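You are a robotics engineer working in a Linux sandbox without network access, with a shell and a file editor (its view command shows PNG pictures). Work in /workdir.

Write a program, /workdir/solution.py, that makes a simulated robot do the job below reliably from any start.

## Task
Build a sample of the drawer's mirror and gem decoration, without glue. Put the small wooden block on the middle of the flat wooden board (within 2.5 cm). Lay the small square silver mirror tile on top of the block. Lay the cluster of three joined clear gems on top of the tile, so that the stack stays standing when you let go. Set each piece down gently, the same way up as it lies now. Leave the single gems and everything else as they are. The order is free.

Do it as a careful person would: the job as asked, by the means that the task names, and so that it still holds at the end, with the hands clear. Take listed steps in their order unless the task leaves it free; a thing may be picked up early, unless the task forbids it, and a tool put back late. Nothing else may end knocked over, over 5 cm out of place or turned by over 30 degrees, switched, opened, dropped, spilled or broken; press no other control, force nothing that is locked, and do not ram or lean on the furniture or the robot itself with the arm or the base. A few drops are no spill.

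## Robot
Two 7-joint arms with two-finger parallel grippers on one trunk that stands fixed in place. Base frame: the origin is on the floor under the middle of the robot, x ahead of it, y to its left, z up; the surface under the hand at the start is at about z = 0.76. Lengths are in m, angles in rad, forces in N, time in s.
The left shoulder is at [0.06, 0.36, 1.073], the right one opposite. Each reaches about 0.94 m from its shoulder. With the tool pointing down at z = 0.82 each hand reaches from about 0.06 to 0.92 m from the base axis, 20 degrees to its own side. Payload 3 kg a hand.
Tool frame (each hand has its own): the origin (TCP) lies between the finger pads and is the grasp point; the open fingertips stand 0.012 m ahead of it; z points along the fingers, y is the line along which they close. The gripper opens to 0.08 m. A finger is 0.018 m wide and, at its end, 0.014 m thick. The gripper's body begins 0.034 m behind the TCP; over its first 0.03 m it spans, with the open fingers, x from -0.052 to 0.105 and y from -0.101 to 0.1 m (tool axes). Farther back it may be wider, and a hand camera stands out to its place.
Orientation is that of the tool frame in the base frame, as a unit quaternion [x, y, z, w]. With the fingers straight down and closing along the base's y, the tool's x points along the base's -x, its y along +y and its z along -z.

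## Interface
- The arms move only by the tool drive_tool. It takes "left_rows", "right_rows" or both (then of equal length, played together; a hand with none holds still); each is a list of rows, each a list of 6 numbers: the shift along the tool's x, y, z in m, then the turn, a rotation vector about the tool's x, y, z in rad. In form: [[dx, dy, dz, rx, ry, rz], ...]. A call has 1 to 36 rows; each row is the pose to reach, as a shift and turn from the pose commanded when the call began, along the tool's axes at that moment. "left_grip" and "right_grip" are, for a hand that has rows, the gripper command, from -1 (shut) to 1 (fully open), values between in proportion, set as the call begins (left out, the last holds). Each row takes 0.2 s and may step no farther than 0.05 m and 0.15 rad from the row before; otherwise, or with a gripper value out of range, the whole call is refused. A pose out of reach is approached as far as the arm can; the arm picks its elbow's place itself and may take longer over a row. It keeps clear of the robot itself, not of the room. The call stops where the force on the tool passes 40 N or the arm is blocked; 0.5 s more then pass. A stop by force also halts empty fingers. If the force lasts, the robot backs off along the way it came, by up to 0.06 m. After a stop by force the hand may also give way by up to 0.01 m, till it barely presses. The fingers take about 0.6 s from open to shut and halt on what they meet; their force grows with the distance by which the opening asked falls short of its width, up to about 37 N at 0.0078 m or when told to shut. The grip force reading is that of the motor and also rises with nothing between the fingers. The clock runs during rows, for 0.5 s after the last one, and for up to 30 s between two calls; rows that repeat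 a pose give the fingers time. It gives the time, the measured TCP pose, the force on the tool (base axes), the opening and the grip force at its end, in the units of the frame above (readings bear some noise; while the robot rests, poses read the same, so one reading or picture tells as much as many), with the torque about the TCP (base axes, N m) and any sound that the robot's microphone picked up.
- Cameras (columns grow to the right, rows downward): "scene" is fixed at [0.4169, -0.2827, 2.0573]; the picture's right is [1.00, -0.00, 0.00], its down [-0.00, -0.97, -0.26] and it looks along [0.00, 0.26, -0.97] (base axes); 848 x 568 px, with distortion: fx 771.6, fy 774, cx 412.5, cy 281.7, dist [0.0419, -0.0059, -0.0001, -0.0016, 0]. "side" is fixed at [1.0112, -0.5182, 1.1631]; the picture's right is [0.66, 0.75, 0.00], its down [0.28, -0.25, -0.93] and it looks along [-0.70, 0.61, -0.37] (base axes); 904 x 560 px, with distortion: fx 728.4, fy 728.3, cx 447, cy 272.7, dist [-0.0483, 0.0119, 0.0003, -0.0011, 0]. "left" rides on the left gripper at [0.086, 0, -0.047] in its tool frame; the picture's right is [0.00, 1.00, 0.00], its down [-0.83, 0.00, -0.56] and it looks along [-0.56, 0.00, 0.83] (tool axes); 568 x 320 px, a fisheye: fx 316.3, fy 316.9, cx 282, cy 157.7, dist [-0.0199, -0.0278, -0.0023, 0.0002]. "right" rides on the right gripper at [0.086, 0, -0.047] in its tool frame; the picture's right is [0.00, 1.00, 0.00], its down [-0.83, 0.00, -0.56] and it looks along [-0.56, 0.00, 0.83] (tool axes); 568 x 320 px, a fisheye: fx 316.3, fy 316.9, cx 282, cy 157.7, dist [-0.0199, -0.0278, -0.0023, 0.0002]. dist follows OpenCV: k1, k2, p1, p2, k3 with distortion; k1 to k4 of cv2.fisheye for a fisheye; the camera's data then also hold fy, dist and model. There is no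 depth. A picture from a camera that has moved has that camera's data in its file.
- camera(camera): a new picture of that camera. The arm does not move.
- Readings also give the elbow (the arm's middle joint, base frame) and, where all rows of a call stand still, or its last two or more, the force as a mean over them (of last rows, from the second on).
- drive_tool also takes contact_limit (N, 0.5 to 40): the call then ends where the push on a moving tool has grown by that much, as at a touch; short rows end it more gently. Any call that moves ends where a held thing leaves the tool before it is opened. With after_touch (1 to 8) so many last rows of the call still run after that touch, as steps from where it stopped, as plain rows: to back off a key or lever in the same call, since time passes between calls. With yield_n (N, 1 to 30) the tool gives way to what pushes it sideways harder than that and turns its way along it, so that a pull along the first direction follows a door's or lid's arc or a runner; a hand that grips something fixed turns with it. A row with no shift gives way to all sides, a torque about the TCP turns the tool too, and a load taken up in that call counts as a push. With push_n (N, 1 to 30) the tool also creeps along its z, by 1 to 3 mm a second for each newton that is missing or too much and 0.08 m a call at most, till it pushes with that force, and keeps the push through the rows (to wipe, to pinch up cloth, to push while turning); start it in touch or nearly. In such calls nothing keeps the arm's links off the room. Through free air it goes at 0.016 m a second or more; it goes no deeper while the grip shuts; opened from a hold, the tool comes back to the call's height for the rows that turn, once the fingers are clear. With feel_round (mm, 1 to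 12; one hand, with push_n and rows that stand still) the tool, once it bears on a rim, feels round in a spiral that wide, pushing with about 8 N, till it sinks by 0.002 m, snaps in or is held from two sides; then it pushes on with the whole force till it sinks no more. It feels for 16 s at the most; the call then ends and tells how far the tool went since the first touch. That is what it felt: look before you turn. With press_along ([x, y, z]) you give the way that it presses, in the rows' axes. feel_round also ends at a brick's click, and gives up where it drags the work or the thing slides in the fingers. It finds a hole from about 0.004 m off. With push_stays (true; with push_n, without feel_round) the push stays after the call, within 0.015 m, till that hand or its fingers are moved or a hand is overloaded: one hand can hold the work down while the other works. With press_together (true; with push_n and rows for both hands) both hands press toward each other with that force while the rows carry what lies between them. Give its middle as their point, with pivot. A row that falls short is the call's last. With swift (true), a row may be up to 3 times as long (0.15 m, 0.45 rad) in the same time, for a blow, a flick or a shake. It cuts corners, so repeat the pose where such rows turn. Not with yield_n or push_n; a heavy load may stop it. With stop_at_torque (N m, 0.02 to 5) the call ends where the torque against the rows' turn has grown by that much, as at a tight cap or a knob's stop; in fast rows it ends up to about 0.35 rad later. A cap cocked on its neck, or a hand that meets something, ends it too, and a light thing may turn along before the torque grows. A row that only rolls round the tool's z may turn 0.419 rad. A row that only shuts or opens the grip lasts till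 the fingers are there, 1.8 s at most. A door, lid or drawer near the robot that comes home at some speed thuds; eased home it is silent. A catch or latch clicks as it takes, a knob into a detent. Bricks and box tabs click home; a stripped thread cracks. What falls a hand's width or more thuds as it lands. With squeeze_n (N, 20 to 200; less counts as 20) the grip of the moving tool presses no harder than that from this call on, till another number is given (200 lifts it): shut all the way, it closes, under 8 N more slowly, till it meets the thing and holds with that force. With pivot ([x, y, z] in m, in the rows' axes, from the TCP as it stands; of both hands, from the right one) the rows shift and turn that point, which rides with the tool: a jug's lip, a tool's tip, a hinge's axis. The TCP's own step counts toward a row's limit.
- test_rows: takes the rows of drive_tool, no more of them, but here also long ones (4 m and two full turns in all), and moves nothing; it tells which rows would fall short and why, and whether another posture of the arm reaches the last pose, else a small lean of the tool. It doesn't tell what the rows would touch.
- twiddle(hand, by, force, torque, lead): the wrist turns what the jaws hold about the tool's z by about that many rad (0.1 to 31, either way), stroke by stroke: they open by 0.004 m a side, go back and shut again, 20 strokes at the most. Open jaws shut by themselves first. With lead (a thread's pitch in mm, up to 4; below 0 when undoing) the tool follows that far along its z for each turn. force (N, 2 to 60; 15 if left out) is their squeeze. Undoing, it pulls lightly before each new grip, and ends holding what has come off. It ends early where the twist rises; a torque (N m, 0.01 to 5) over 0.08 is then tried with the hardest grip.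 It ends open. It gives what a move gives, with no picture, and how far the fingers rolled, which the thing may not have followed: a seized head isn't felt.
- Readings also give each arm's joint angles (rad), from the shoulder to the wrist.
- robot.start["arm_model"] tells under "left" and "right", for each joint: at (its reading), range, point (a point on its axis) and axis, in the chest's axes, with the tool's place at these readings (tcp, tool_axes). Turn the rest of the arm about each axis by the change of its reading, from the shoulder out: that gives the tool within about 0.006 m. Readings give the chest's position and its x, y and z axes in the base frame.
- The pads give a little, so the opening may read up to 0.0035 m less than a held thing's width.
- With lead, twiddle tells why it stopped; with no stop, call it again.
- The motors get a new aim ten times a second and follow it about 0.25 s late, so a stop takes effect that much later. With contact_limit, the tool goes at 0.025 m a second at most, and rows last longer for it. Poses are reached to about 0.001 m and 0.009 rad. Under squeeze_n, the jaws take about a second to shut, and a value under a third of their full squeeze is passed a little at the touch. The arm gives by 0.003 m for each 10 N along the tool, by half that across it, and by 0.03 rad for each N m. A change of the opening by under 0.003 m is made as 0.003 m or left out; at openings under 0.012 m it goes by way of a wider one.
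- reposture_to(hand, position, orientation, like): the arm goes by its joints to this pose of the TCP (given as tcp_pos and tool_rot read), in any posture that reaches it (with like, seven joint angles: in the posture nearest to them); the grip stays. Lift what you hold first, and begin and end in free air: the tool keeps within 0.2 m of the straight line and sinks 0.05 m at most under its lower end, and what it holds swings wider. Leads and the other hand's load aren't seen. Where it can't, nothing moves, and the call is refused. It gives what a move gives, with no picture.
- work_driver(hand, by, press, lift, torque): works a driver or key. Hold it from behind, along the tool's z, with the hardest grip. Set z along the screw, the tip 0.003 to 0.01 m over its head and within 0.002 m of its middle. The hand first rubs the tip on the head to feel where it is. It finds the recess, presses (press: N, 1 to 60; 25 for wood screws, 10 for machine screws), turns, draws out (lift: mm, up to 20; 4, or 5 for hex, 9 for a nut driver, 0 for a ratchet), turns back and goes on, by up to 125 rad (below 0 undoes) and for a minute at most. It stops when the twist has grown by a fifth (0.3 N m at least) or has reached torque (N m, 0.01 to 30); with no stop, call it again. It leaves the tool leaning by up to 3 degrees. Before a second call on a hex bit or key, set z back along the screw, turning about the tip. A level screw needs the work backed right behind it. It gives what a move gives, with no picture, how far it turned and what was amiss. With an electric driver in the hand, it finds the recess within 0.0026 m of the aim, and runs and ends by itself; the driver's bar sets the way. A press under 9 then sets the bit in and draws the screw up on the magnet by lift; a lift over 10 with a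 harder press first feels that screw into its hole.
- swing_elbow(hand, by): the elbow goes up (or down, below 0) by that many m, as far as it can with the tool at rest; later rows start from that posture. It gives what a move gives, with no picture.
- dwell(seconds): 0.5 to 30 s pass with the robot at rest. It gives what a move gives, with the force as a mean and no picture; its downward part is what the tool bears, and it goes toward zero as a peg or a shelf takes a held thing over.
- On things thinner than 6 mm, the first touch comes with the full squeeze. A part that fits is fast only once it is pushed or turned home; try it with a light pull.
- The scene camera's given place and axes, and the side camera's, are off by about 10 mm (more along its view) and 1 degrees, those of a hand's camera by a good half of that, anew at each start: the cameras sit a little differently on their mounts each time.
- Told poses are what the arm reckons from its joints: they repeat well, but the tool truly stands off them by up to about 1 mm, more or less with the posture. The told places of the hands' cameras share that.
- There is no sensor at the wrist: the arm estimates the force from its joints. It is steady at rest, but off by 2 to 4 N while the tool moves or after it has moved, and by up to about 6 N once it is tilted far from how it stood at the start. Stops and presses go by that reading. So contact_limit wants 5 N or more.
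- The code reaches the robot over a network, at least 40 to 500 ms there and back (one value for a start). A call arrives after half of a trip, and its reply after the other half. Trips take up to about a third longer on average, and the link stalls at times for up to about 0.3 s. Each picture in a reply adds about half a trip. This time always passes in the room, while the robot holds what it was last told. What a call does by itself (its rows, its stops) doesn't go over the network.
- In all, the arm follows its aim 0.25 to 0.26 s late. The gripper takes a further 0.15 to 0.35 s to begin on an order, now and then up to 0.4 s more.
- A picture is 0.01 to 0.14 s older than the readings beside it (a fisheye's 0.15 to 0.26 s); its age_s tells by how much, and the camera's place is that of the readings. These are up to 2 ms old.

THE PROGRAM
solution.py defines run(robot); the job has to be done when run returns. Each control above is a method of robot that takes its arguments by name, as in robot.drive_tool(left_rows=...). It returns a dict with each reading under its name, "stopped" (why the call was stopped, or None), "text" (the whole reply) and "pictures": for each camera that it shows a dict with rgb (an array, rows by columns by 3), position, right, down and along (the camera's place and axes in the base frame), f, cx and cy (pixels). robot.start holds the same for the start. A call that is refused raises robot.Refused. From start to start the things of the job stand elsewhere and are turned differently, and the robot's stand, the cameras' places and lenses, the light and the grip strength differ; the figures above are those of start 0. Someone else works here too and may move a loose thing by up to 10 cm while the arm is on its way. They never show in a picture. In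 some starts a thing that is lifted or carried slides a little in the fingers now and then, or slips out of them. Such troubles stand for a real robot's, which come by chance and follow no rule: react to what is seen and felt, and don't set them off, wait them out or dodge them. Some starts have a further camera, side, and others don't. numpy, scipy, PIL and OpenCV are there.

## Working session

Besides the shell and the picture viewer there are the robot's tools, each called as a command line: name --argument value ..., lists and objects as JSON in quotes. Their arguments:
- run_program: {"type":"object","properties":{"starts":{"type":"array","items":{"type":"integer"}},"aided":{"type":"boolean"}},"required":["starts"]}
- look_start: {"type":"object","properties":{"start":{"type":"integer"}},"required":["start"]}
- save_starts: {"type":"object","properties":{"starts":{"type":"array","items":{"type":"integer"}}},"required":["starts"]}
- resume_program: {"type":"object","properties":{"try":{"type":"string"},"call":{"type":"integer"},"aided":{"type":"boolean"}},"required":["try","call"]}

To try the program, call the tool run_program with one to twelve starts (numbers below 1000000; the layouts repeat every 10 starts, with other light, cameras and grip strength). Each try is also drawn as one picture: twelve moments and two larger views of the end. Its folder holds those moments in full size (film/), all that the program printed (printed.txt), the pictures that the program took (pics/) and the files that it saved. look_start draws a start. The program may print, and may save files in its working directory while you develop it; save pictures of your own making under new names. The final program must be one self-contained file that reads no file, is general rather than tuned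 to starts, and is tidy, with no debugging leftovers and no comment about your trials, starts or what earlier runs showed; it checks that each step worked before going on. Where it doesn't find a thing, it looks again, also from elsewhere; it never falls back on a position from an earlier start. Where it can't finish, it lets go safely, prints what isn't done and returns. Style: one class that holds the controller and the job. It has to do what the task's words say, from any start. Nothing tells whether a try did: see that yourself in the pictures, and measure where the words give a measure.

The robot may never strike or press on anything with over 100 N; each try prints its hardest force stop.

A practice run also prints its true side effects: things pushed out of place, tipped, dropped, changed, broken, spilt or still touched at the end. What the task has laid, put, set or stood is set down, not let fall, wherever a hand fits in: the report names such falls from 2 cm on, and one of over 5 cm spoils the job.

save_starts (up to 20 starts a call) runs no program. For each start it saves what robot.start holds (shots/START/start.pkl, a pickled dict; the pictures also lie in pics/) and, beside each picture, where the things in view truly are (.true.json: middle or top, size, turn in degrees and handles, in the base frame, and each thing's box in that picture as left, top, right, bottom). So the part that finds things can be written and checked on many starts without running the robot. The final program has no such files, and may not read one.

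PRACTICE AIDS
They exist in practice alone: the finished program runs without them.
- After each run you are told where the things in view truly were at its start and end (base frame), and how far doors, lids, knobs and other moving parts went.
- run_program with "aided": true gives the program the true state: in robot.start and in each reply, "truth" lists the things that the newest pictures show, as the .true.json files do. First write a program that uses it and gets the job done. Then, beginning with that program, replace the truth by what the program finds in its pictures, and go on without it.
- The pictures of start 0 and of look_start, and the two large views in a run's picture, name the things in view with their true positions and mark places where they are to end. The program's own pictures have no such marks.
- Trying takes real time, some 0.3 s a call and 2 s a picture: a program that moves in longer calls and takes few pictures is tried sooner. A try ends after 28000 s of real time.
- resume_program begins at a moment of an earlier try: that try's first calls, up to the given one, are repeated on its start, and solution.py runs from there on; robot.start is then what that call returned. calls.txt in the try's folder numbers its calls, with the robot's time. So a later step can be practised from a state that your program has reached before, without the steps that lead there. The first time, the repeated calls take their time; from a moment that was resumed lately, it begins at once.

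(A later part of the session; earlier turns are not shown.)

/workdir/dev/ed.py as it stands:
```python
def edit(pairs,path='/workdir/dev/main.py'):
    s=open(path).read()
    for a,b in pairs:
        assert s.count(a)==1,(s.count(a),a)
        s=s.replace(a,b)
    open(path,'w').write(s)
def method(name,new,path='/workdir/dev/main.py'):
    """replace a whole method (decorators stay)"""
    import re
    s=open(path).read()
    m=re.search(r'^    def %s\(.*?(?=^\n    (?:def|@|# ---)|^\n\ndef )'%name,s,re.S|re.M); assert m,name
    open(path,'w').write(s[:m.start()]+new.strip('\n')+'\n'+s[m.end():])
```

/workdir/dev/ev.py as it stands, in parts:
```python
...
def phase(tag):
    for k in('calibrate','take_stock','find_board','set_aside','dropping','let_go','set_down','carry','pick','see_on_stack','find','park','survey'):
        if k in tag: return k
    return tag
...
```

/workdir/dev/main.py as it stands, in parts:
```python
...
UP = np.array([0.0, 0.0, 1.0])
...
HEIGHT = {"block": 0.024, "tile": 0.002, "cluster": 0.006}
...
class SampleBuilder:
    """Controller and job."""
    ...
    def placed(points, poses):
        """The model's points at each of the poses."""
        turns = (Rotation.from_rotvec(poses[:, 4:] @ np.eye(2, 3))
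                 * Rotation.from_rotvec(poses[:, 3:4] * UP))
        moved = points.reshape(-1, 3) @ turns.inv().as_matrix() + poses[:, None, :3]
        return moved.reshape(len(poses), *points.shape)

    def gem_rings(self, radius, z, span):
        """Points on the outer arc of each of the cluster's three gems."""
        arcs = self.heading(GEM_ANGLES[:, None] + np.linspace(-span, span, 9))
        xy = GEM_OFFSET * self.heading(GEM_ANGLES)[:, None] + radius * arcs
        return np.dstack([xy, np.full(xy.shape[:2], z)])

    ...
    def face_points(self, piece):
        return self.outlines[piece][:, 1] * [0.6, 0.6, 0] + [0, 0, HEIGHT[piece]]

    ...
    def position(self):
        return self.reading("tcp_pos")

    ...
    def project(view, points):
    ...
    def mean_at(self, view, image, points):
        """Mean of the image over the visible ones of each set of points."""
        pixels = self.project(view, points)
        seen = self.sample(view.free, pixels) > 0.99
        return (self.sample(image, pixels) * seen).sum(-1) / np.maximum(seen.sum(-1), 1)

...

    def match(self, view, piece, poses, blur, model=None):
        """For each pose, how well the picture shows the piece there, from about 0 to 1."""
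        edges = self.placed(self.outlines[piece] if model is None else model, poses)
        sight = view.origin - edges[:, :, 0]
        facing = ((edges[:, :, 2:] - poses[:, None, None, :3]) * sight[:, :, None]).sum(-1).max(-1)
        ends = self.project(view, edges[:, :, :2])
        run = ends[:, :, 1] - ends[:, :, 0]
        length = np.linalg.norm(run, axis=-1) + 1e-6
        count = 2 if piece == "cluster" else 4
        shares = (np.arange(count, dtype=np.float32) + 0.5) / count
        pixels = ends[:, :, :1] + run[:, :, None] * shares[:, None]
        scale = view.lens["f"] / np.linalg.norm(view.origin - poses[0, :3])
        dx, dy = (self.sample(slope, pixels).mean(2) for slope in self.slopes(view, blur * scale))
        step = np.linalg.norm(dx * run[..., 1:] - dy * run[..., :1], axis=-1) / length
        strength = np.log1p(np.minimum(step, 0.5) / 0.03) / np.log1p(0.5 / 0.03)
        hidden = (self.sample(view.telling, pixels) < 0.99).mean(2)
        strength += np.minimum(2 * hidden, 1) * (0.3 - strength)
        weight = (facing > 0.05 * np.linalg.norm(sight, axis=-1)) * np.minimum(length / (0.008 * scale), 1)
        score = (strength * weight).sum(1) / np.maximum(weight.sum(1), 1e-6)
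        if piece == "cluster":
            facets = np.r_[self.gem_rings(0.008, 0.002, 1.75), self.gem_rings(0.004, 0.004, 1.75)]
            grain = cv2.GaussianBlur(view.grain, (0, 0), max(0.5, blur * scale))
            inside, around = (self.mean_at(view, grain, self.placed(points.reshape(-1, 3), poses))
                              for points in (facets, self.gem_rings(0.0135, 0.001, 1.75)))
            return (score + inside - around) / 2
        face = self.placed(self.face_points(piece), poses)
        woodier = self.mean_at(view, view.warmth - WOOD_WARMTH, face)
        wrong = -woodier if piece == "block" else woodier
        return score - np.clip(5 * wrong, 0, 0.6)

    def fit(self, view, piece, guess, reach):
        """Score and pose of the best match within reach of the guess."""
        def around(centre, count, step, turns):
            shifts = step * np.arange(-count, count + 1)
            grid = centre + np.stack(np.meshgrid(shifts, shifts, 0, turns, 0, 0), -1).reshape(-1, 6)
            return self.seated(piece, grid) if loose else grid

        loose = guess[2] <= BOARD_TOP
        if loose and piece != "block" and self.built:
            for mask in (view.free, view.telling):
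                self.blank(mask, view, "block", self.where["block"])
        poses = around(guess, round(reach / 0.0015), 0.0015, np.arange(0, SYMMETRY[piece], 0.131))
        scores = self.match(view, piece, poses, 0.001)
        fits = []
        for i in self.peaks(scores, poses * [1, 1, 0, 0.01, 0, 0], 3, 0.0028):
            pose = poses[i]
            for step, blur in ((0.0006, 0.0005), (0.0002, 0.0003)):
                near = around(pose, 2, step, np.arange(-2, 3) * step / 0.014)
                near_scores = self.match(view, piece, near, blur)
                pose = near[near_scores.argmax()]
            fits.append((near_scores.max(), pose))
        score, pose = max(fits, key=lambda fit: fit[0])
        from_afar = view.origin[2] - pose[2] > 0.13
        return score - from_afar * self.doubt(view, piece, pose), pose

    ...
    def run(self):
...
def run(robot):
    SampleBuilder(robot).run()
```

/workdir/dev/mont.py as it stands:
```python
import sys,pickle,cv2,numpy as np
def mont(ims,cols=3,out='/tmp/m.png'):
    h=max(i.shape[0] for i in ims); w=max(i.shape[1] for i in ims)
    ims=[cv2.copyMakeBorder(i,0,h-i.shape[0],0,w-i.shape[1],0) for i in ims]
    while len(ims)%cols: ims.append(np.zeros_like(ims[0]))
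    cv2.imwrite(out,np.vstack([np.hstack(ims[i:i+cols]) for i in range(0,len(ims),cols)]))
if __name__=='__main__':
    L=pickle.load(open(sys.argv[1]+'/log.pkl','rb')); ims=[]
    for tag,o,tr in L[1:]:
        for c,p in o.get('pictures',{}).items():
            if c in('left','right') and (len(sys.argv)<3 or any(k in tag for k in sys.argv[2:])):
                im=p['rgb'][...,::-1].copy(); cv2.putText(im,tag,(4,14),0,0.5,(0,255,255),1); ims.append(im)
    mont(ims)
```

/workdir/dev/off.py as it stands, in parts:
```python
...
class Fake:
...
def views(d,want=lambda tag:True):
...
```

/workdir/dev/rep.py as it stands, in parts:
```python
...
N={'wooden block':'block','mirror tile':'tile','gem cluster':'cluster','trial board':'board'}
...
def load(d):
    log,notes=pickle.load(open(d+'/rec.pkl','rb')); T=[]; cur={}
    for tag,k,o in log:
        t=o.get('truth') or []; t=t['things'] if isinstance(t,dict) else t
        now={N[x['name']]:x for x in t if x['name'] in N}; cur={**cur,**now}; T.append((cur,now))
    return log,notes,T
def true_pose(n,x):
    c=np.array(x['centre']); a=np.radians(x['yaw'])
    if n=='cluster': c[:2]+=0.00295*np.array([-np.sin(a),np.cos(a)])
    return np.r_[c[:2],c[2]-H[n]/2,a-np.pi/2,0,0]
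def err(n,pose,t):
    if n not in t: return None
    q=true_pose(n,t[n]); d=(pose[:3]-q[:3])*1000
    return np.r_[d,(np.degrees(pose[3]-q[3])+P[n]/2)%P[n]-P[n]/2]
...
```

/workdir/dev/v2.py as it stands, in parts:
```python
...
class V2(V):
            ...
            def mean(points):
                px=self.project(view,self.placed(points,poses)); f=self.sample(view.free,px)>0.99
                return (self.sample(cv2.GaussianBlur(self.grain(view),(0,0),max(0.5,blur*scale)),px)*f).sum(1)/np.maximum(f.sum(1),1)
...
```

```bash
cd /workdir/dev; sed -i "s/for k in('calibrate',/for k in('turn_over','stand_up','clear_stack','calibrate',/" ev.py; python ev.py ../runs/021_start52 60 620 | cut -c1-200; python - <<'E'
import sys; sys.path.insert(0,'/workdir/dev')
from off import *
ims=[]
for d in('50','52'):
    last=None
    for i,tag,b,v,t,now in views('/workdir/runs/021_start'+d,lambda tag:tag.endswith('lay/look')):
        if 'cluster' in now and now['cluster']['tilt']>170:
            p=true_pose('cluster',now['cluster']); c=(b.project(v,p[None,:3])[0]*2).astype(int)
            im=cv2.resize(v.lens['rgb'][...,::-1],None,fx=2,fy=2,interpolation=cv2.INTER_CUBIC)
            ims.append(np.pad(im,((120,120),(120,120),(0,0)))[c[1]:c[1]+240,c[0]:c[0]+240])
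ims=ims[:14]
while len(ims)%7: ims.append(ims[0]*0)
cv2.imwrite('/tmp/m.png',np.vstack([np.hstack(ims[i:i+7]) for i in range(0,len(ims),7)]))
E
```

```text
74 find t0.86(1 1 0) t0.82(1 1 0) t0.81(1 0 0) t0.86(0 1 0) 
84 pick t0.57(1 1 0) 
92 turn_over   |ti 611 49 770 y180 t180
133 find t1.00(-0 -0 0) t0.99(-1 -0 0) t1.00(-0 -0 0) t0.92(-0 -0 0) 
143 pick t0.72(1 -0 0) 
151 turn_over STOP  |ti 611 56 770 y179 t180
154 take_stock b0.77(1 0 0) b0.76(0 0 0) 
163 find t1.00(-1 -0 0) t0.99(-0 -0 0) t1.00(-1 -0 0) t0.93(-1 -0 0) 
173 pick t0.68(0 0 0) 
181 carry b0.71(1 -0 0) t0.00(0 1 0) STOP  |ti 665 27 794 y180 t180
192 take_stock t0.71(2 1 0) t0.87(0 0 0) 
201 see_on_stack t0.73(2 -0 0) t0.89(-1 0 0) 
206 pick t0.72(2 0 0) 
213 carry b0.57(-0 0 0) t0.00(1 0 -0)  |ti 672 26 801 y180 t180
219 set_down   |ti 672 26 794 y180 t180
223 see_on_stack t0.72(1 -1 0) t0.87(0 -0 0) 
228 find c0.77(-0 -1 0) c0.73(-1 0 0) c0.73(-1 -0 0) c0.71(-1 -0 0) 
238 pick c0.64(1 -0 0) 
247 turn_over   |cl 612 51 772 y15 t180
287 find[6] c0.54(4 -5 0) c0.47(3 -4 0) c0.47(5 -5 0) c0.44(5 -5 0) c0.51(4 -7 0) 
302 pick c0.33(3 -2 0) 
306 take_stock t0.78(1 1 0) t0.87(0 2 0) 
314 find[6] c0.56(3 -6 0) c0.46(3 -4 0) c0.46(4 -5 0) c0.44(5 -5 0) c0.50(4 -7 0) 
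329 pick c0.36(5 -9 0) 
333 take_stock t0.75(2 2 0) t0.89(0 1 0) 
341 find[6] c0.55(4 -6 0) c0.46(4 -4 0) c0.47(4 -6 0) c0.43(5 -5 0) c0.50(4 -7 0) 
356 pick c0.33(10 -1 0) 
360 take_stock t0.77(1 1 0) t0.88(0 1 0) 
368 find[6] c0.55(4 -5 0) c0.45(3 -3 0) c0.46(4 -5 0) c0.43(5 -5 0) c0.50(4 -7 0) 
383 pick c0.33(3 -2 0) 
387 take_stock t0.76(1 1 0) t0.86(0 1 0) 
395 find[6] c0.54(4 -6 0) c0.47(4 -4 0) c0.48(4 -5 0) c0.44(5 -5 0) c0.50(4 -7 0) 
410 pick c0.38(5 -8 0) 
419 carry t0.71(2 0 0) c0.00(8 -3 -1)  |cl 669 28 805 y59 t179
428 set_down   |cl 670 28 798 y59 t180
432 see_on_stack c0.42(10 -2 0) c0.47(8 -1 0) c0.47(8 1 0) c0.39(9 1 0) 
442 take_stock[7] c0.46(9 -1 0) c0.47(8 1 0) c0.38(9 1 0) t0.73(5 -11 0) t0.57(2 -10 0) 
459 see_on_stack c0.41(10 -2 0) c0.47(8 -2 0) c0.47(8 1 0) c0.38(9 2 0) 
467 find[43] c0.48(10 -2 -26) c0.58(8 -1 -26) c0.40(7 -0 -26) c0.56(13 3 -26) c0.56(12 -2 -26) 
557 pick c0.51(17 3 -26)  |bl 677 23 781 y-91 |ti 682 23 794 y175 t180 |cl 637 28 772 y37 t180
568 take_stock[7] c0.40(far) c0.37(far) c0.39(far) t0.73(2 -0 0) t0.85(0 0 0) 
586 see_on_stack c0.40(far) c0.43(far) c0.33(far) c0.39(far) 
595 find[69] c0.34(4 -16 0) c0.39(1 -10 0) c0.39(5 -5 0) c0.30(3 -14 0) c0.28(2 -13 0) Traceback (most recent call last):
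  File "<stdin>", line 13, in <module>
    return _nx.concatenate(arrs, 0, dtype=dtype, casting=casting)
           ~~~~~~~~~~~~~~~^^^^^^^^^^^^^^^^^^^^^^^^^^^^^^^^^^^^^^^
ValueError: need at least one array to concatenate
```

View /tmp/m.png

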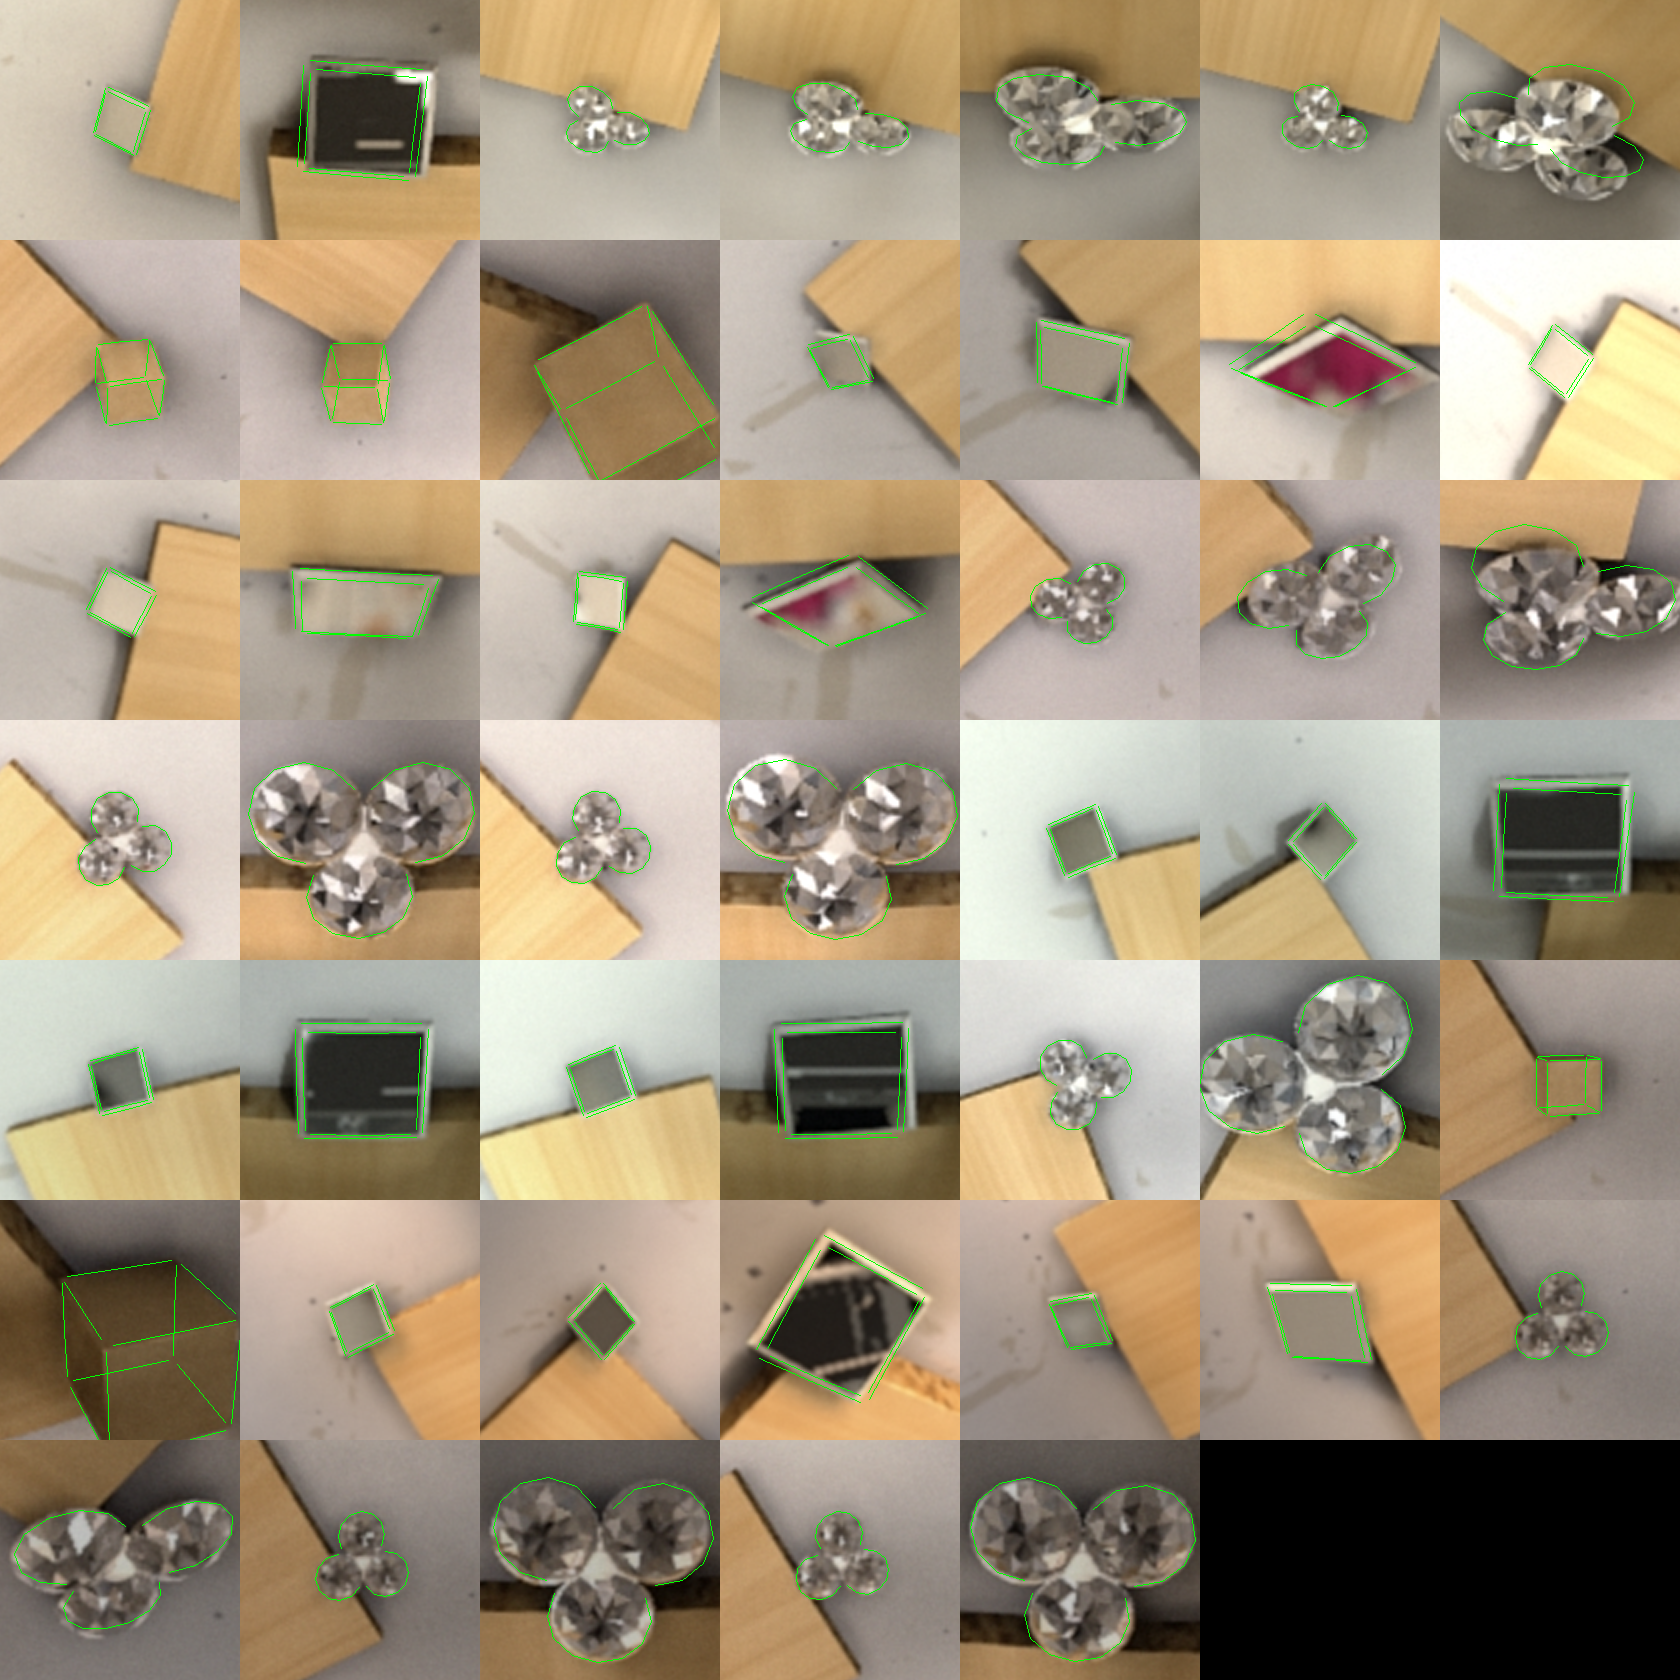

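```bash
cd /workdir/dev; sed -i "s/if n=='cluster': c\[:2\]+=0.00295\*np.array(\[-np.sin(a),np.cos(a)\])/if x['tilt']>120: a+=np.pi\n    if n=='cluster': c[:2]+=0.00295*np.array([-np.sin(a),np.cos(a)])/" rep.py; python - <<'E'
import sys; sys.path.insert(0,'/workdir/dev')
from off import *
ims=[]
for d in('50','52'):
    last=None
    for i,tag,b,v,t,now in views('/workdir/runs/021_start'+d,lambda tag:tag=='look'):
        if 'cluster' in now and now['cluster']['tilt']>170:
            p=true_pose('cluster',now['cluster']); c=(b.project(v,p[None,:3])[0]*2).astype(int)
            im=cv2.resize(v.lens['rgb'][...,::-1],None,fx=2,fy=2,interpolation=cv2.INTER_CUBIC)
            ims.append(np.pad(im,((120,120),(120,120),(0,0)))[c[1]:c[1]+240,c[0]:c[0]+240])
            s,q=b.fit(v,'cluster',p,0.009); print('%.2f'%s,err('cluster',q,t))
ims=ims[:14]
while len(ims)%7: ims.append(ims[0]*0)
cv2.imwrite('/tmp/m2.png',np.vstack([np.hstack(ims[i:i+7]) for i in range(0,len(ims),7)]))
E
```

```text
0.51 [ 1.7  -0.2   0.    2.46]
0.53 [0.9 0.7 0.  0. ]
0.45 [ 2.8  -0.4   0.    0.82]
0.47 [ 2.6  -3.    0.   -1.64]
0.45 [ 3.  -0.8  0.   0. ]
0.33 [4.4  2.2  0.   0.82]
0.39 [ 4.1  -3.    0.   -0.87]
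0.49 [ 1.5   0.7   0.   -0.82]
0.46 [1.1  2.1  0.   0.82]
0.46 [ 2.6   0.4   0.   -0.82]
0.47 [ 2.6 -0.9  0.   0. ]
0.43 [ 3.6   0.6   0.   -1.64]
0.34 [-1.7   0.8   0.   41.76]
0.35 [ 5.2  -1.7   0.   -0.82]
```

View /tmp/m2.png

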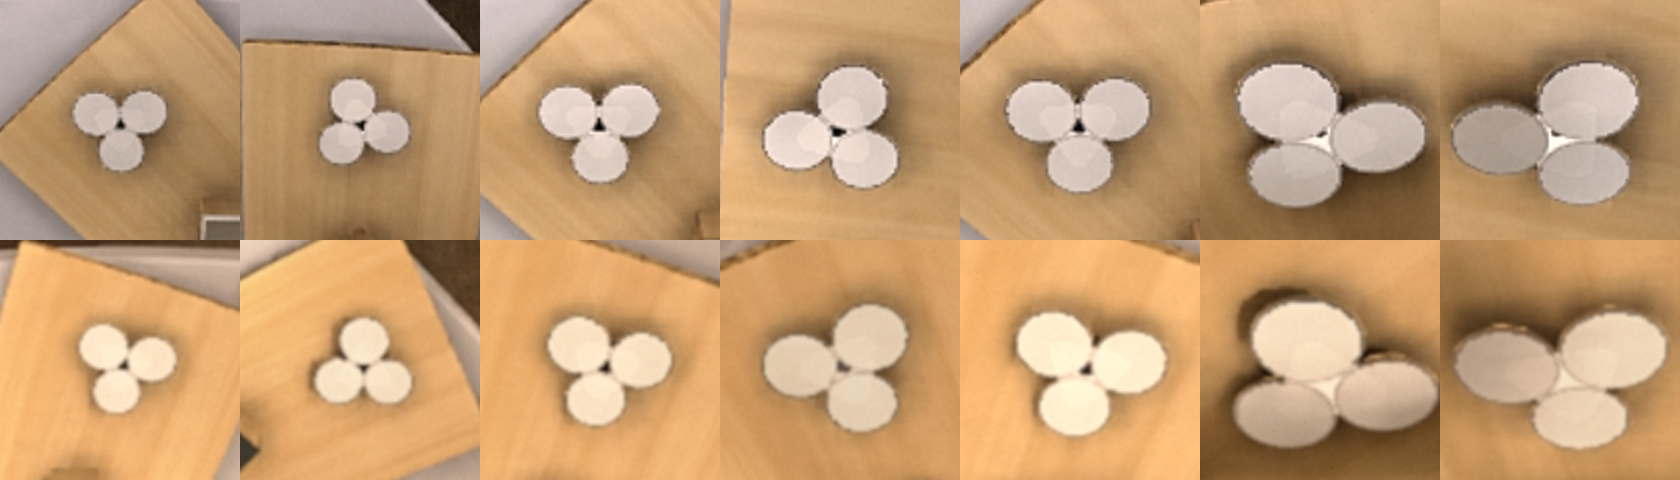

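```bash
cd /workdir/dev; cat > t24.py <<'E'
"""cues for the wrong way up"""
import sys; sys.path.insert(0,'/workdir/dev')
from off import *
R={}; keep=[]
for d in sorted(sum([glob.glob('/workdir/runs/%s*'%r) for r in('011','012','019','021')],[])):
    log,notes,T=load(d); N={}
    for n in notes:
        if n[1]=='fit' and n[2]=='confirm': N[n[0]]=n
    for i,tag,b,v,t,now in views(d,lambda tag:'confirm' in tag):
        if i not in N or b.position[2]>0.95: continue
        piece=N[i][3]; p=np.pad(N[i][5],(0,6-len(N[i][5])))
        if piece not in now or 5<now[piece]['tilt']<80: continue
        e=err(piece,p,t)
        if np.hypot(*e[:2])>7 or abs(e[2])>3 or N[i][4]<0.4: continue
        up=now[piece]['tilt']<80
        if piece=='tile':
            L=v.colour[...,0].copy(); E=b.outlines['tile']
            face=b.mean_at(v,L,b.placed(b.face_points('tile'),p[None]))[0]
            # brightest ring between face and rim
            rings=[b.mean_at(v,L,b.placed(E[:,:2].mean(1)*[s,s,1],p[None]))[0] for s in(0.85,0.9,0.95,1.0)]
            R.setdefault((piece,up),[]).append([face,*rings])
        elif piece=='cluster':
            q=true_pose(piece,now[piece]) if not up else p
            R.setdefault((piece,up),[]).append([b.mean_at(v,v.grain,b.placed(b.gem_rings(r,z,1.75).reshape(-1,3),q[None]))[0] for r,z in((0.004,0.004),(0.005,0.006),(0.007,0.006))])
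        if piece!='tile' and (not up or np.random.rand()<0.15): v.lens=dict(v.lens); keep.append((d[-12:],i,piece,up,v,p,true_pose(piece,now[piece]),b.board,now[piece]))
for k,a in R.items():
    a=np.array(a); print(k,len(a)); print(np.percentile(a,[0,2,50,98,100],axis=0))
pickle.dump(keep,open('/tmp/flip.pkl','wb'))
E
python t24.py
```

```text
('tile', True) 179
[[-0.67 -0.64 -0.59 -0.54 -0.51]
 [-0.66 -0.62 -0.56 -0.5  -0.49]
 [-0.5  -0.47 -0.4  -0.34 -0.28]
 [ 0.02  0.02  0.01 -0.03 -0.07]
 [ 0.05  0.04  0.02 -0.01 -0.04]]
('cluster', True) 100
[[0.71 0.63 0.61]
 [0.79 0.65 0.62]
 [0.92 0.78 0.75]
 [0.98 0.88 0.88]
 [0.98 0.9  0.9 ]]
('tile', False) 32
[[-1.41 -1.42 -1.43 -1.4  -1.33]
 [-1.4  -1.41 -1.43 -1.4  -1.3 ]
 [-1.25 -1.26 -1.26 -1.27 -1.19]
 [-1.18 -1.19 -1.19 -1.18 -1.09]
 [-1.18 -1.18 -1.18 -1.18 -1.08]]
('cluster', False) 39
[[0.03 0.03 0.07]
 [0.03 0.03 0.09]
 [0.05 0.04 0.24]
 [0.08 0.07 0.41]
 [0.08 0.07 0.41]]
```

```bash
cd /workdir/dev; python - <<'E'
from ed import *
edit([
('''    def match(self, view, piece, poses, blur, model=None):
        """For each pose, how well the picture shows the piece there, from about 0 to 1."""
        edges = self.placed(self.outlines[piece] if model is None else model, poses)
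''','''    def edge_match(self, view, model, poses, blur):
        """For each pose, how clearly the model's edges show there, from 0 to 1."""
        edges = self.placed(model, poses)
'''),
('''        count = 2 if piece == "cluster" else 4
        shares = (np.arange(count, dtype=np.float32) + 0.5) / count
        pixels = ends[:, :, :1] + run[:, :, None] * shares[:, None]
''','''        count = 2 if len(model) > 20 else 4
        shares = (np.arange(count, dtype=np.float32) + 0.5) / count
        pixels = ends[:, :, :1] + run[:, :, None] * shares[:, None]
'''),
('''        score = (strength * weight).sum(1) / np.maximum(weight.sum(1), 1e-6)
        if piece == "cluster":
            facets = np.r_[self.gem_rings(0.008, 0.002, 1.75), self.gem_rings(0.004, 0.004, 1.75)]
            grain = cv2.GaussianBlur(view.grain, (0, 0), max(0.5, blur * scale))
            inside, around = (self.mean_at(view, grain, self.placed(points.reshape(-1, 3), poses))
                              for points in (facets, self.gem_rings(0.0135, 0.001, 1.75)))
            return (score + inside - around) / 2
        face = self.placed(self.face_points(piece), poses)
''','''        return (strength * weight).sum(1) / np.maximum(weight.sum(1), 1e-6)

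    def gem_grain(self, view, poses, radius, z, blur=0.0):
        """For each pose of the cluster, how busy the picture is on a ring round each gem's axis."""
        scale = view.lens["f"] / np.linalg.norm(view.origin - poses[0, :3])
        grain = cv2.GaussianBlur(view.grain, (0, 0), max(0.5, blur * scale))
        return self.mean_at(view, grain, self.placed(self.gem_rings(radius, z, 1.75).reshape(-1, 3), poses))

    def match(self, view, piece, poses, blur, model=None):
        """For each pose, how well the picture shows the piece there, from about 0 to 1."""
        model = self.outlines[piece] if model is None else model
        score = self.edge_match(view, model, poses, blur)
        if piece == "cluster":
            outer, inner, around = (self.gem_grain(view, poses, radius, z, blur)
                                    for radius, z in ((0.008, 0.002), (0.004, 0.004), (0.0135, 0.001)))
            score = (score + (outer + inner) / 2 - around) / 2
            if piece not in self.where:
                return score
            # Once handled, it may lie face down and show the plain backs of its gems.
            backs = self.edge_match(view, model + 0.005 * UP, poses, blur)
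            return np.maximum(score, backs - 0.1 - self.gem_grain(view, poses, 0.005, HEIGHT[piece]))
        face = self.placed(self.face_points(piece), poses)
'''),
('''    def fit(self, view, piece, guess, reach):''','''    def fit(self, view, piece, guess, reach, model=None):'''),
('self.match(view, piece, poses, 0.001)','self.match(view, piece, poses, 0.001, model)'),
('self.match(view, piece, near, blur)','self.match(view, piece, near, blur, model)'),
])
E
cat > t25.py <<'E'
import sys; sys.path.insert(0,'/workdir/dev')
from off import *
K=pickle.load(open('/tmp/flip.pkl','rb')); r=Fake(); r.start={}; b=M.SampleBuilder(r)
up=[]
for d,i,piece,u,v,p,q,board,x in K:
    b.board=board; b.where={piece:q}; g=q.copy(); g[2]=min((0.76,0.769,0.793,0.795),key=lambda z:abs(z-q[2]))
    if piece=='cluster':
        s,f=b.fit(v,piece,g+[0.003,-0.002,0,0,0,0],0.009); print('c' if u else 'F','%.2f(%.0f)g%.2f'%(s,1e3*np.linalg.norm(f[:2]-q[:2]),b.gem_grain(v,f[None],0.005,0.006)[0]),end='  ')
    else:
        g[:2]=p[:2]; g[3]=0
        s0,f=b.fit(v,piece,g,0.004); L=b.outlines['block']*[24/22,1,22/24]
        S=[]
        for a in(0,np.pi/2):
            s,f1=b.fit(v,piece,g+[0,0,0,a,0,0],0.004,L); S.append((s,f1[3]))
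        s1,a=max(S)
        if u: up.append(s1-s0)
        else: print('\nlying',d,i,'%.2f'%s0,np.round(S,2).tolist(),x['yaw'],end='')
print('\nupright',np.sort(np.round(up,2)))
E
python t25.py
```

```text
c 0.65(2)g0.70  c 0.69(2)g0.81  c 0.62(1)g0.79  c 0.68(2)g0.67  
lying s/012_start2 58 0.56 [[0.61, 0.64], [0.75, 2.24]] -141.0
lying s/012_start2 75 0.63 [[0.7, 0.0], [0.7, 3.13]] -90.0
lying s/012_start2 78 0.75 [[0.79, 0.0], [0.79, 3.13]] -90.0
lying s/012_start2 129 0.67 [[0.75, 0.0], [0.75, 3.13]] -90.0
lying s/012_start2 131 0.66 [[0.72, 0.04], [0.71, 3.13]] -90.0
lying s/012_start2 163 0.69 [[0.77, 0.0], [0.77, 3.13]] -90.0
lying s/012_start2 165 0.63 [[0.7, 0.0], [0.7, 3.13]] -90.0
lying s/012_start2 224 0.64 [[0.72, -0.01], [0.72, 3.13]] -90.0
lying s/012_start2 226 0.79 [[0.89, 0.01], [0.88, 3.13]] -90.0
lying s/012_start2 255 0.72 [[0.77, 0.0], [0.76, 3.13]] -90.0
lying s/012_start2 257 0.63 [[0.71, 0.0], [0.7, 3.13]] -90.0
lying s/012_start2 285 0.62 [[0.71, 0.0], [0.71, 3.13]] -90.0
lying s/012_start2 287 0.64 [[0.76, 0.0], [0.76, 3.13]] -90.0
lying s/012_start2 315 0.66 [[0.77, 0.0], [0.76, 3.13]] -90.0
lying s/012_start2 317 0.64 [[0.71, 0.01], [0.7, 3.13]] -90.0c 0.59(1)g0.74  
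lying s/012_start6 58 0.78 [[0.72, 0.26], [0.9, 1.83]] 105.0
lying s/012_start6 75 0.56 [[0.68, -0.01], [0.68, 3.13]] 49.0
lying s/012_start6 78 0.70 [[0.79, 0.01], [0.79, 3.13]] 49.0
lying s/012_start6 118 0.52 [[0.61, 0.0], [0.6, 3.13]] 49.0
lying s/012_start6 120 0.58 [[0.64, -0.01], [0.64, 3.13]] 49.0
lying s/012_start6 152 0.61 [[0.7, 0.0], [0.7, 3.13]] -105.0
lying s/012_start6 154 0.58 [[0.63, -0.01], [0.63, 3.13]] -105.0
lying s/012_start6 218 0.53 [[0.65, 0.0], [0.64, 3.13]] -153.0
lying s/012_start6 220 0.55 [[0.62, -0.03], [0.62, 3.11]] -153.0
lying s/012_start6 278 0.61 [[0.69, -0.01], [0.69, 3.13]] -169.0
lying s/012_start6 280 0.58 [[0.65, -0.01], [0.65, 3.13]] -169.0c 0.72(1)g0.83  c 0.69(1)g0.76  c 0.70(1)g0.74  F 0.83(0)g0.06  F 0.83(0)g0.05  F 0.84(1)g0.06  F 0.83(1)g0.06  F 0.81(2)g0.06  F 0.83(1)g0.07  F 0.83(1)g0.06  F 0.82(1)g0.05  F 0.83(1)g0.05  F 0.85(0)g0.05  F 0.83(1)g0.05  F 0.85(2)g0.04  F 0.85(1)g0.04  F 0.85(1)g0.04  F 0.86(1)g0.03  F 0.86(1)g0.03  F 0.85(1)g0.04  F 0.85(1)g0.04  F 0.86(1)g0.03  F 0.85(1)g0.04  F 0.84(1)g0.04  F 0.86(1)g0.03  F 0.86(1)g0.03  F 0.84(1)g0.04  F 0.85(1)g0.04  F 0.86(1)g0.04  F 0.85(1)g0.04  F 0.84(1)g0.04  F 0.85(1)g0.03  F 0.84(1)g0.05  F 0.87(1)g0.02  F 0.87(1)g0.03  F 0.84(2)g0.03  F 0.85(1)g0.03  F 0.86(2)g0.03  F 0.85(2)g0.03  F 0.85(1)g0.04  F 0.85(1)g0.03  F 0.85(2)g0.03  
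upright [-0.1  -0.1  -0.09 -0.08 -0.08 -0.08 -0.07 -0.07 -0.07 -0.06 -0.06 -0.06 -0.05 -0.05 -0.05 -0.04 -0.04 -0.03 -0.03 -0.02  0.  ]
```

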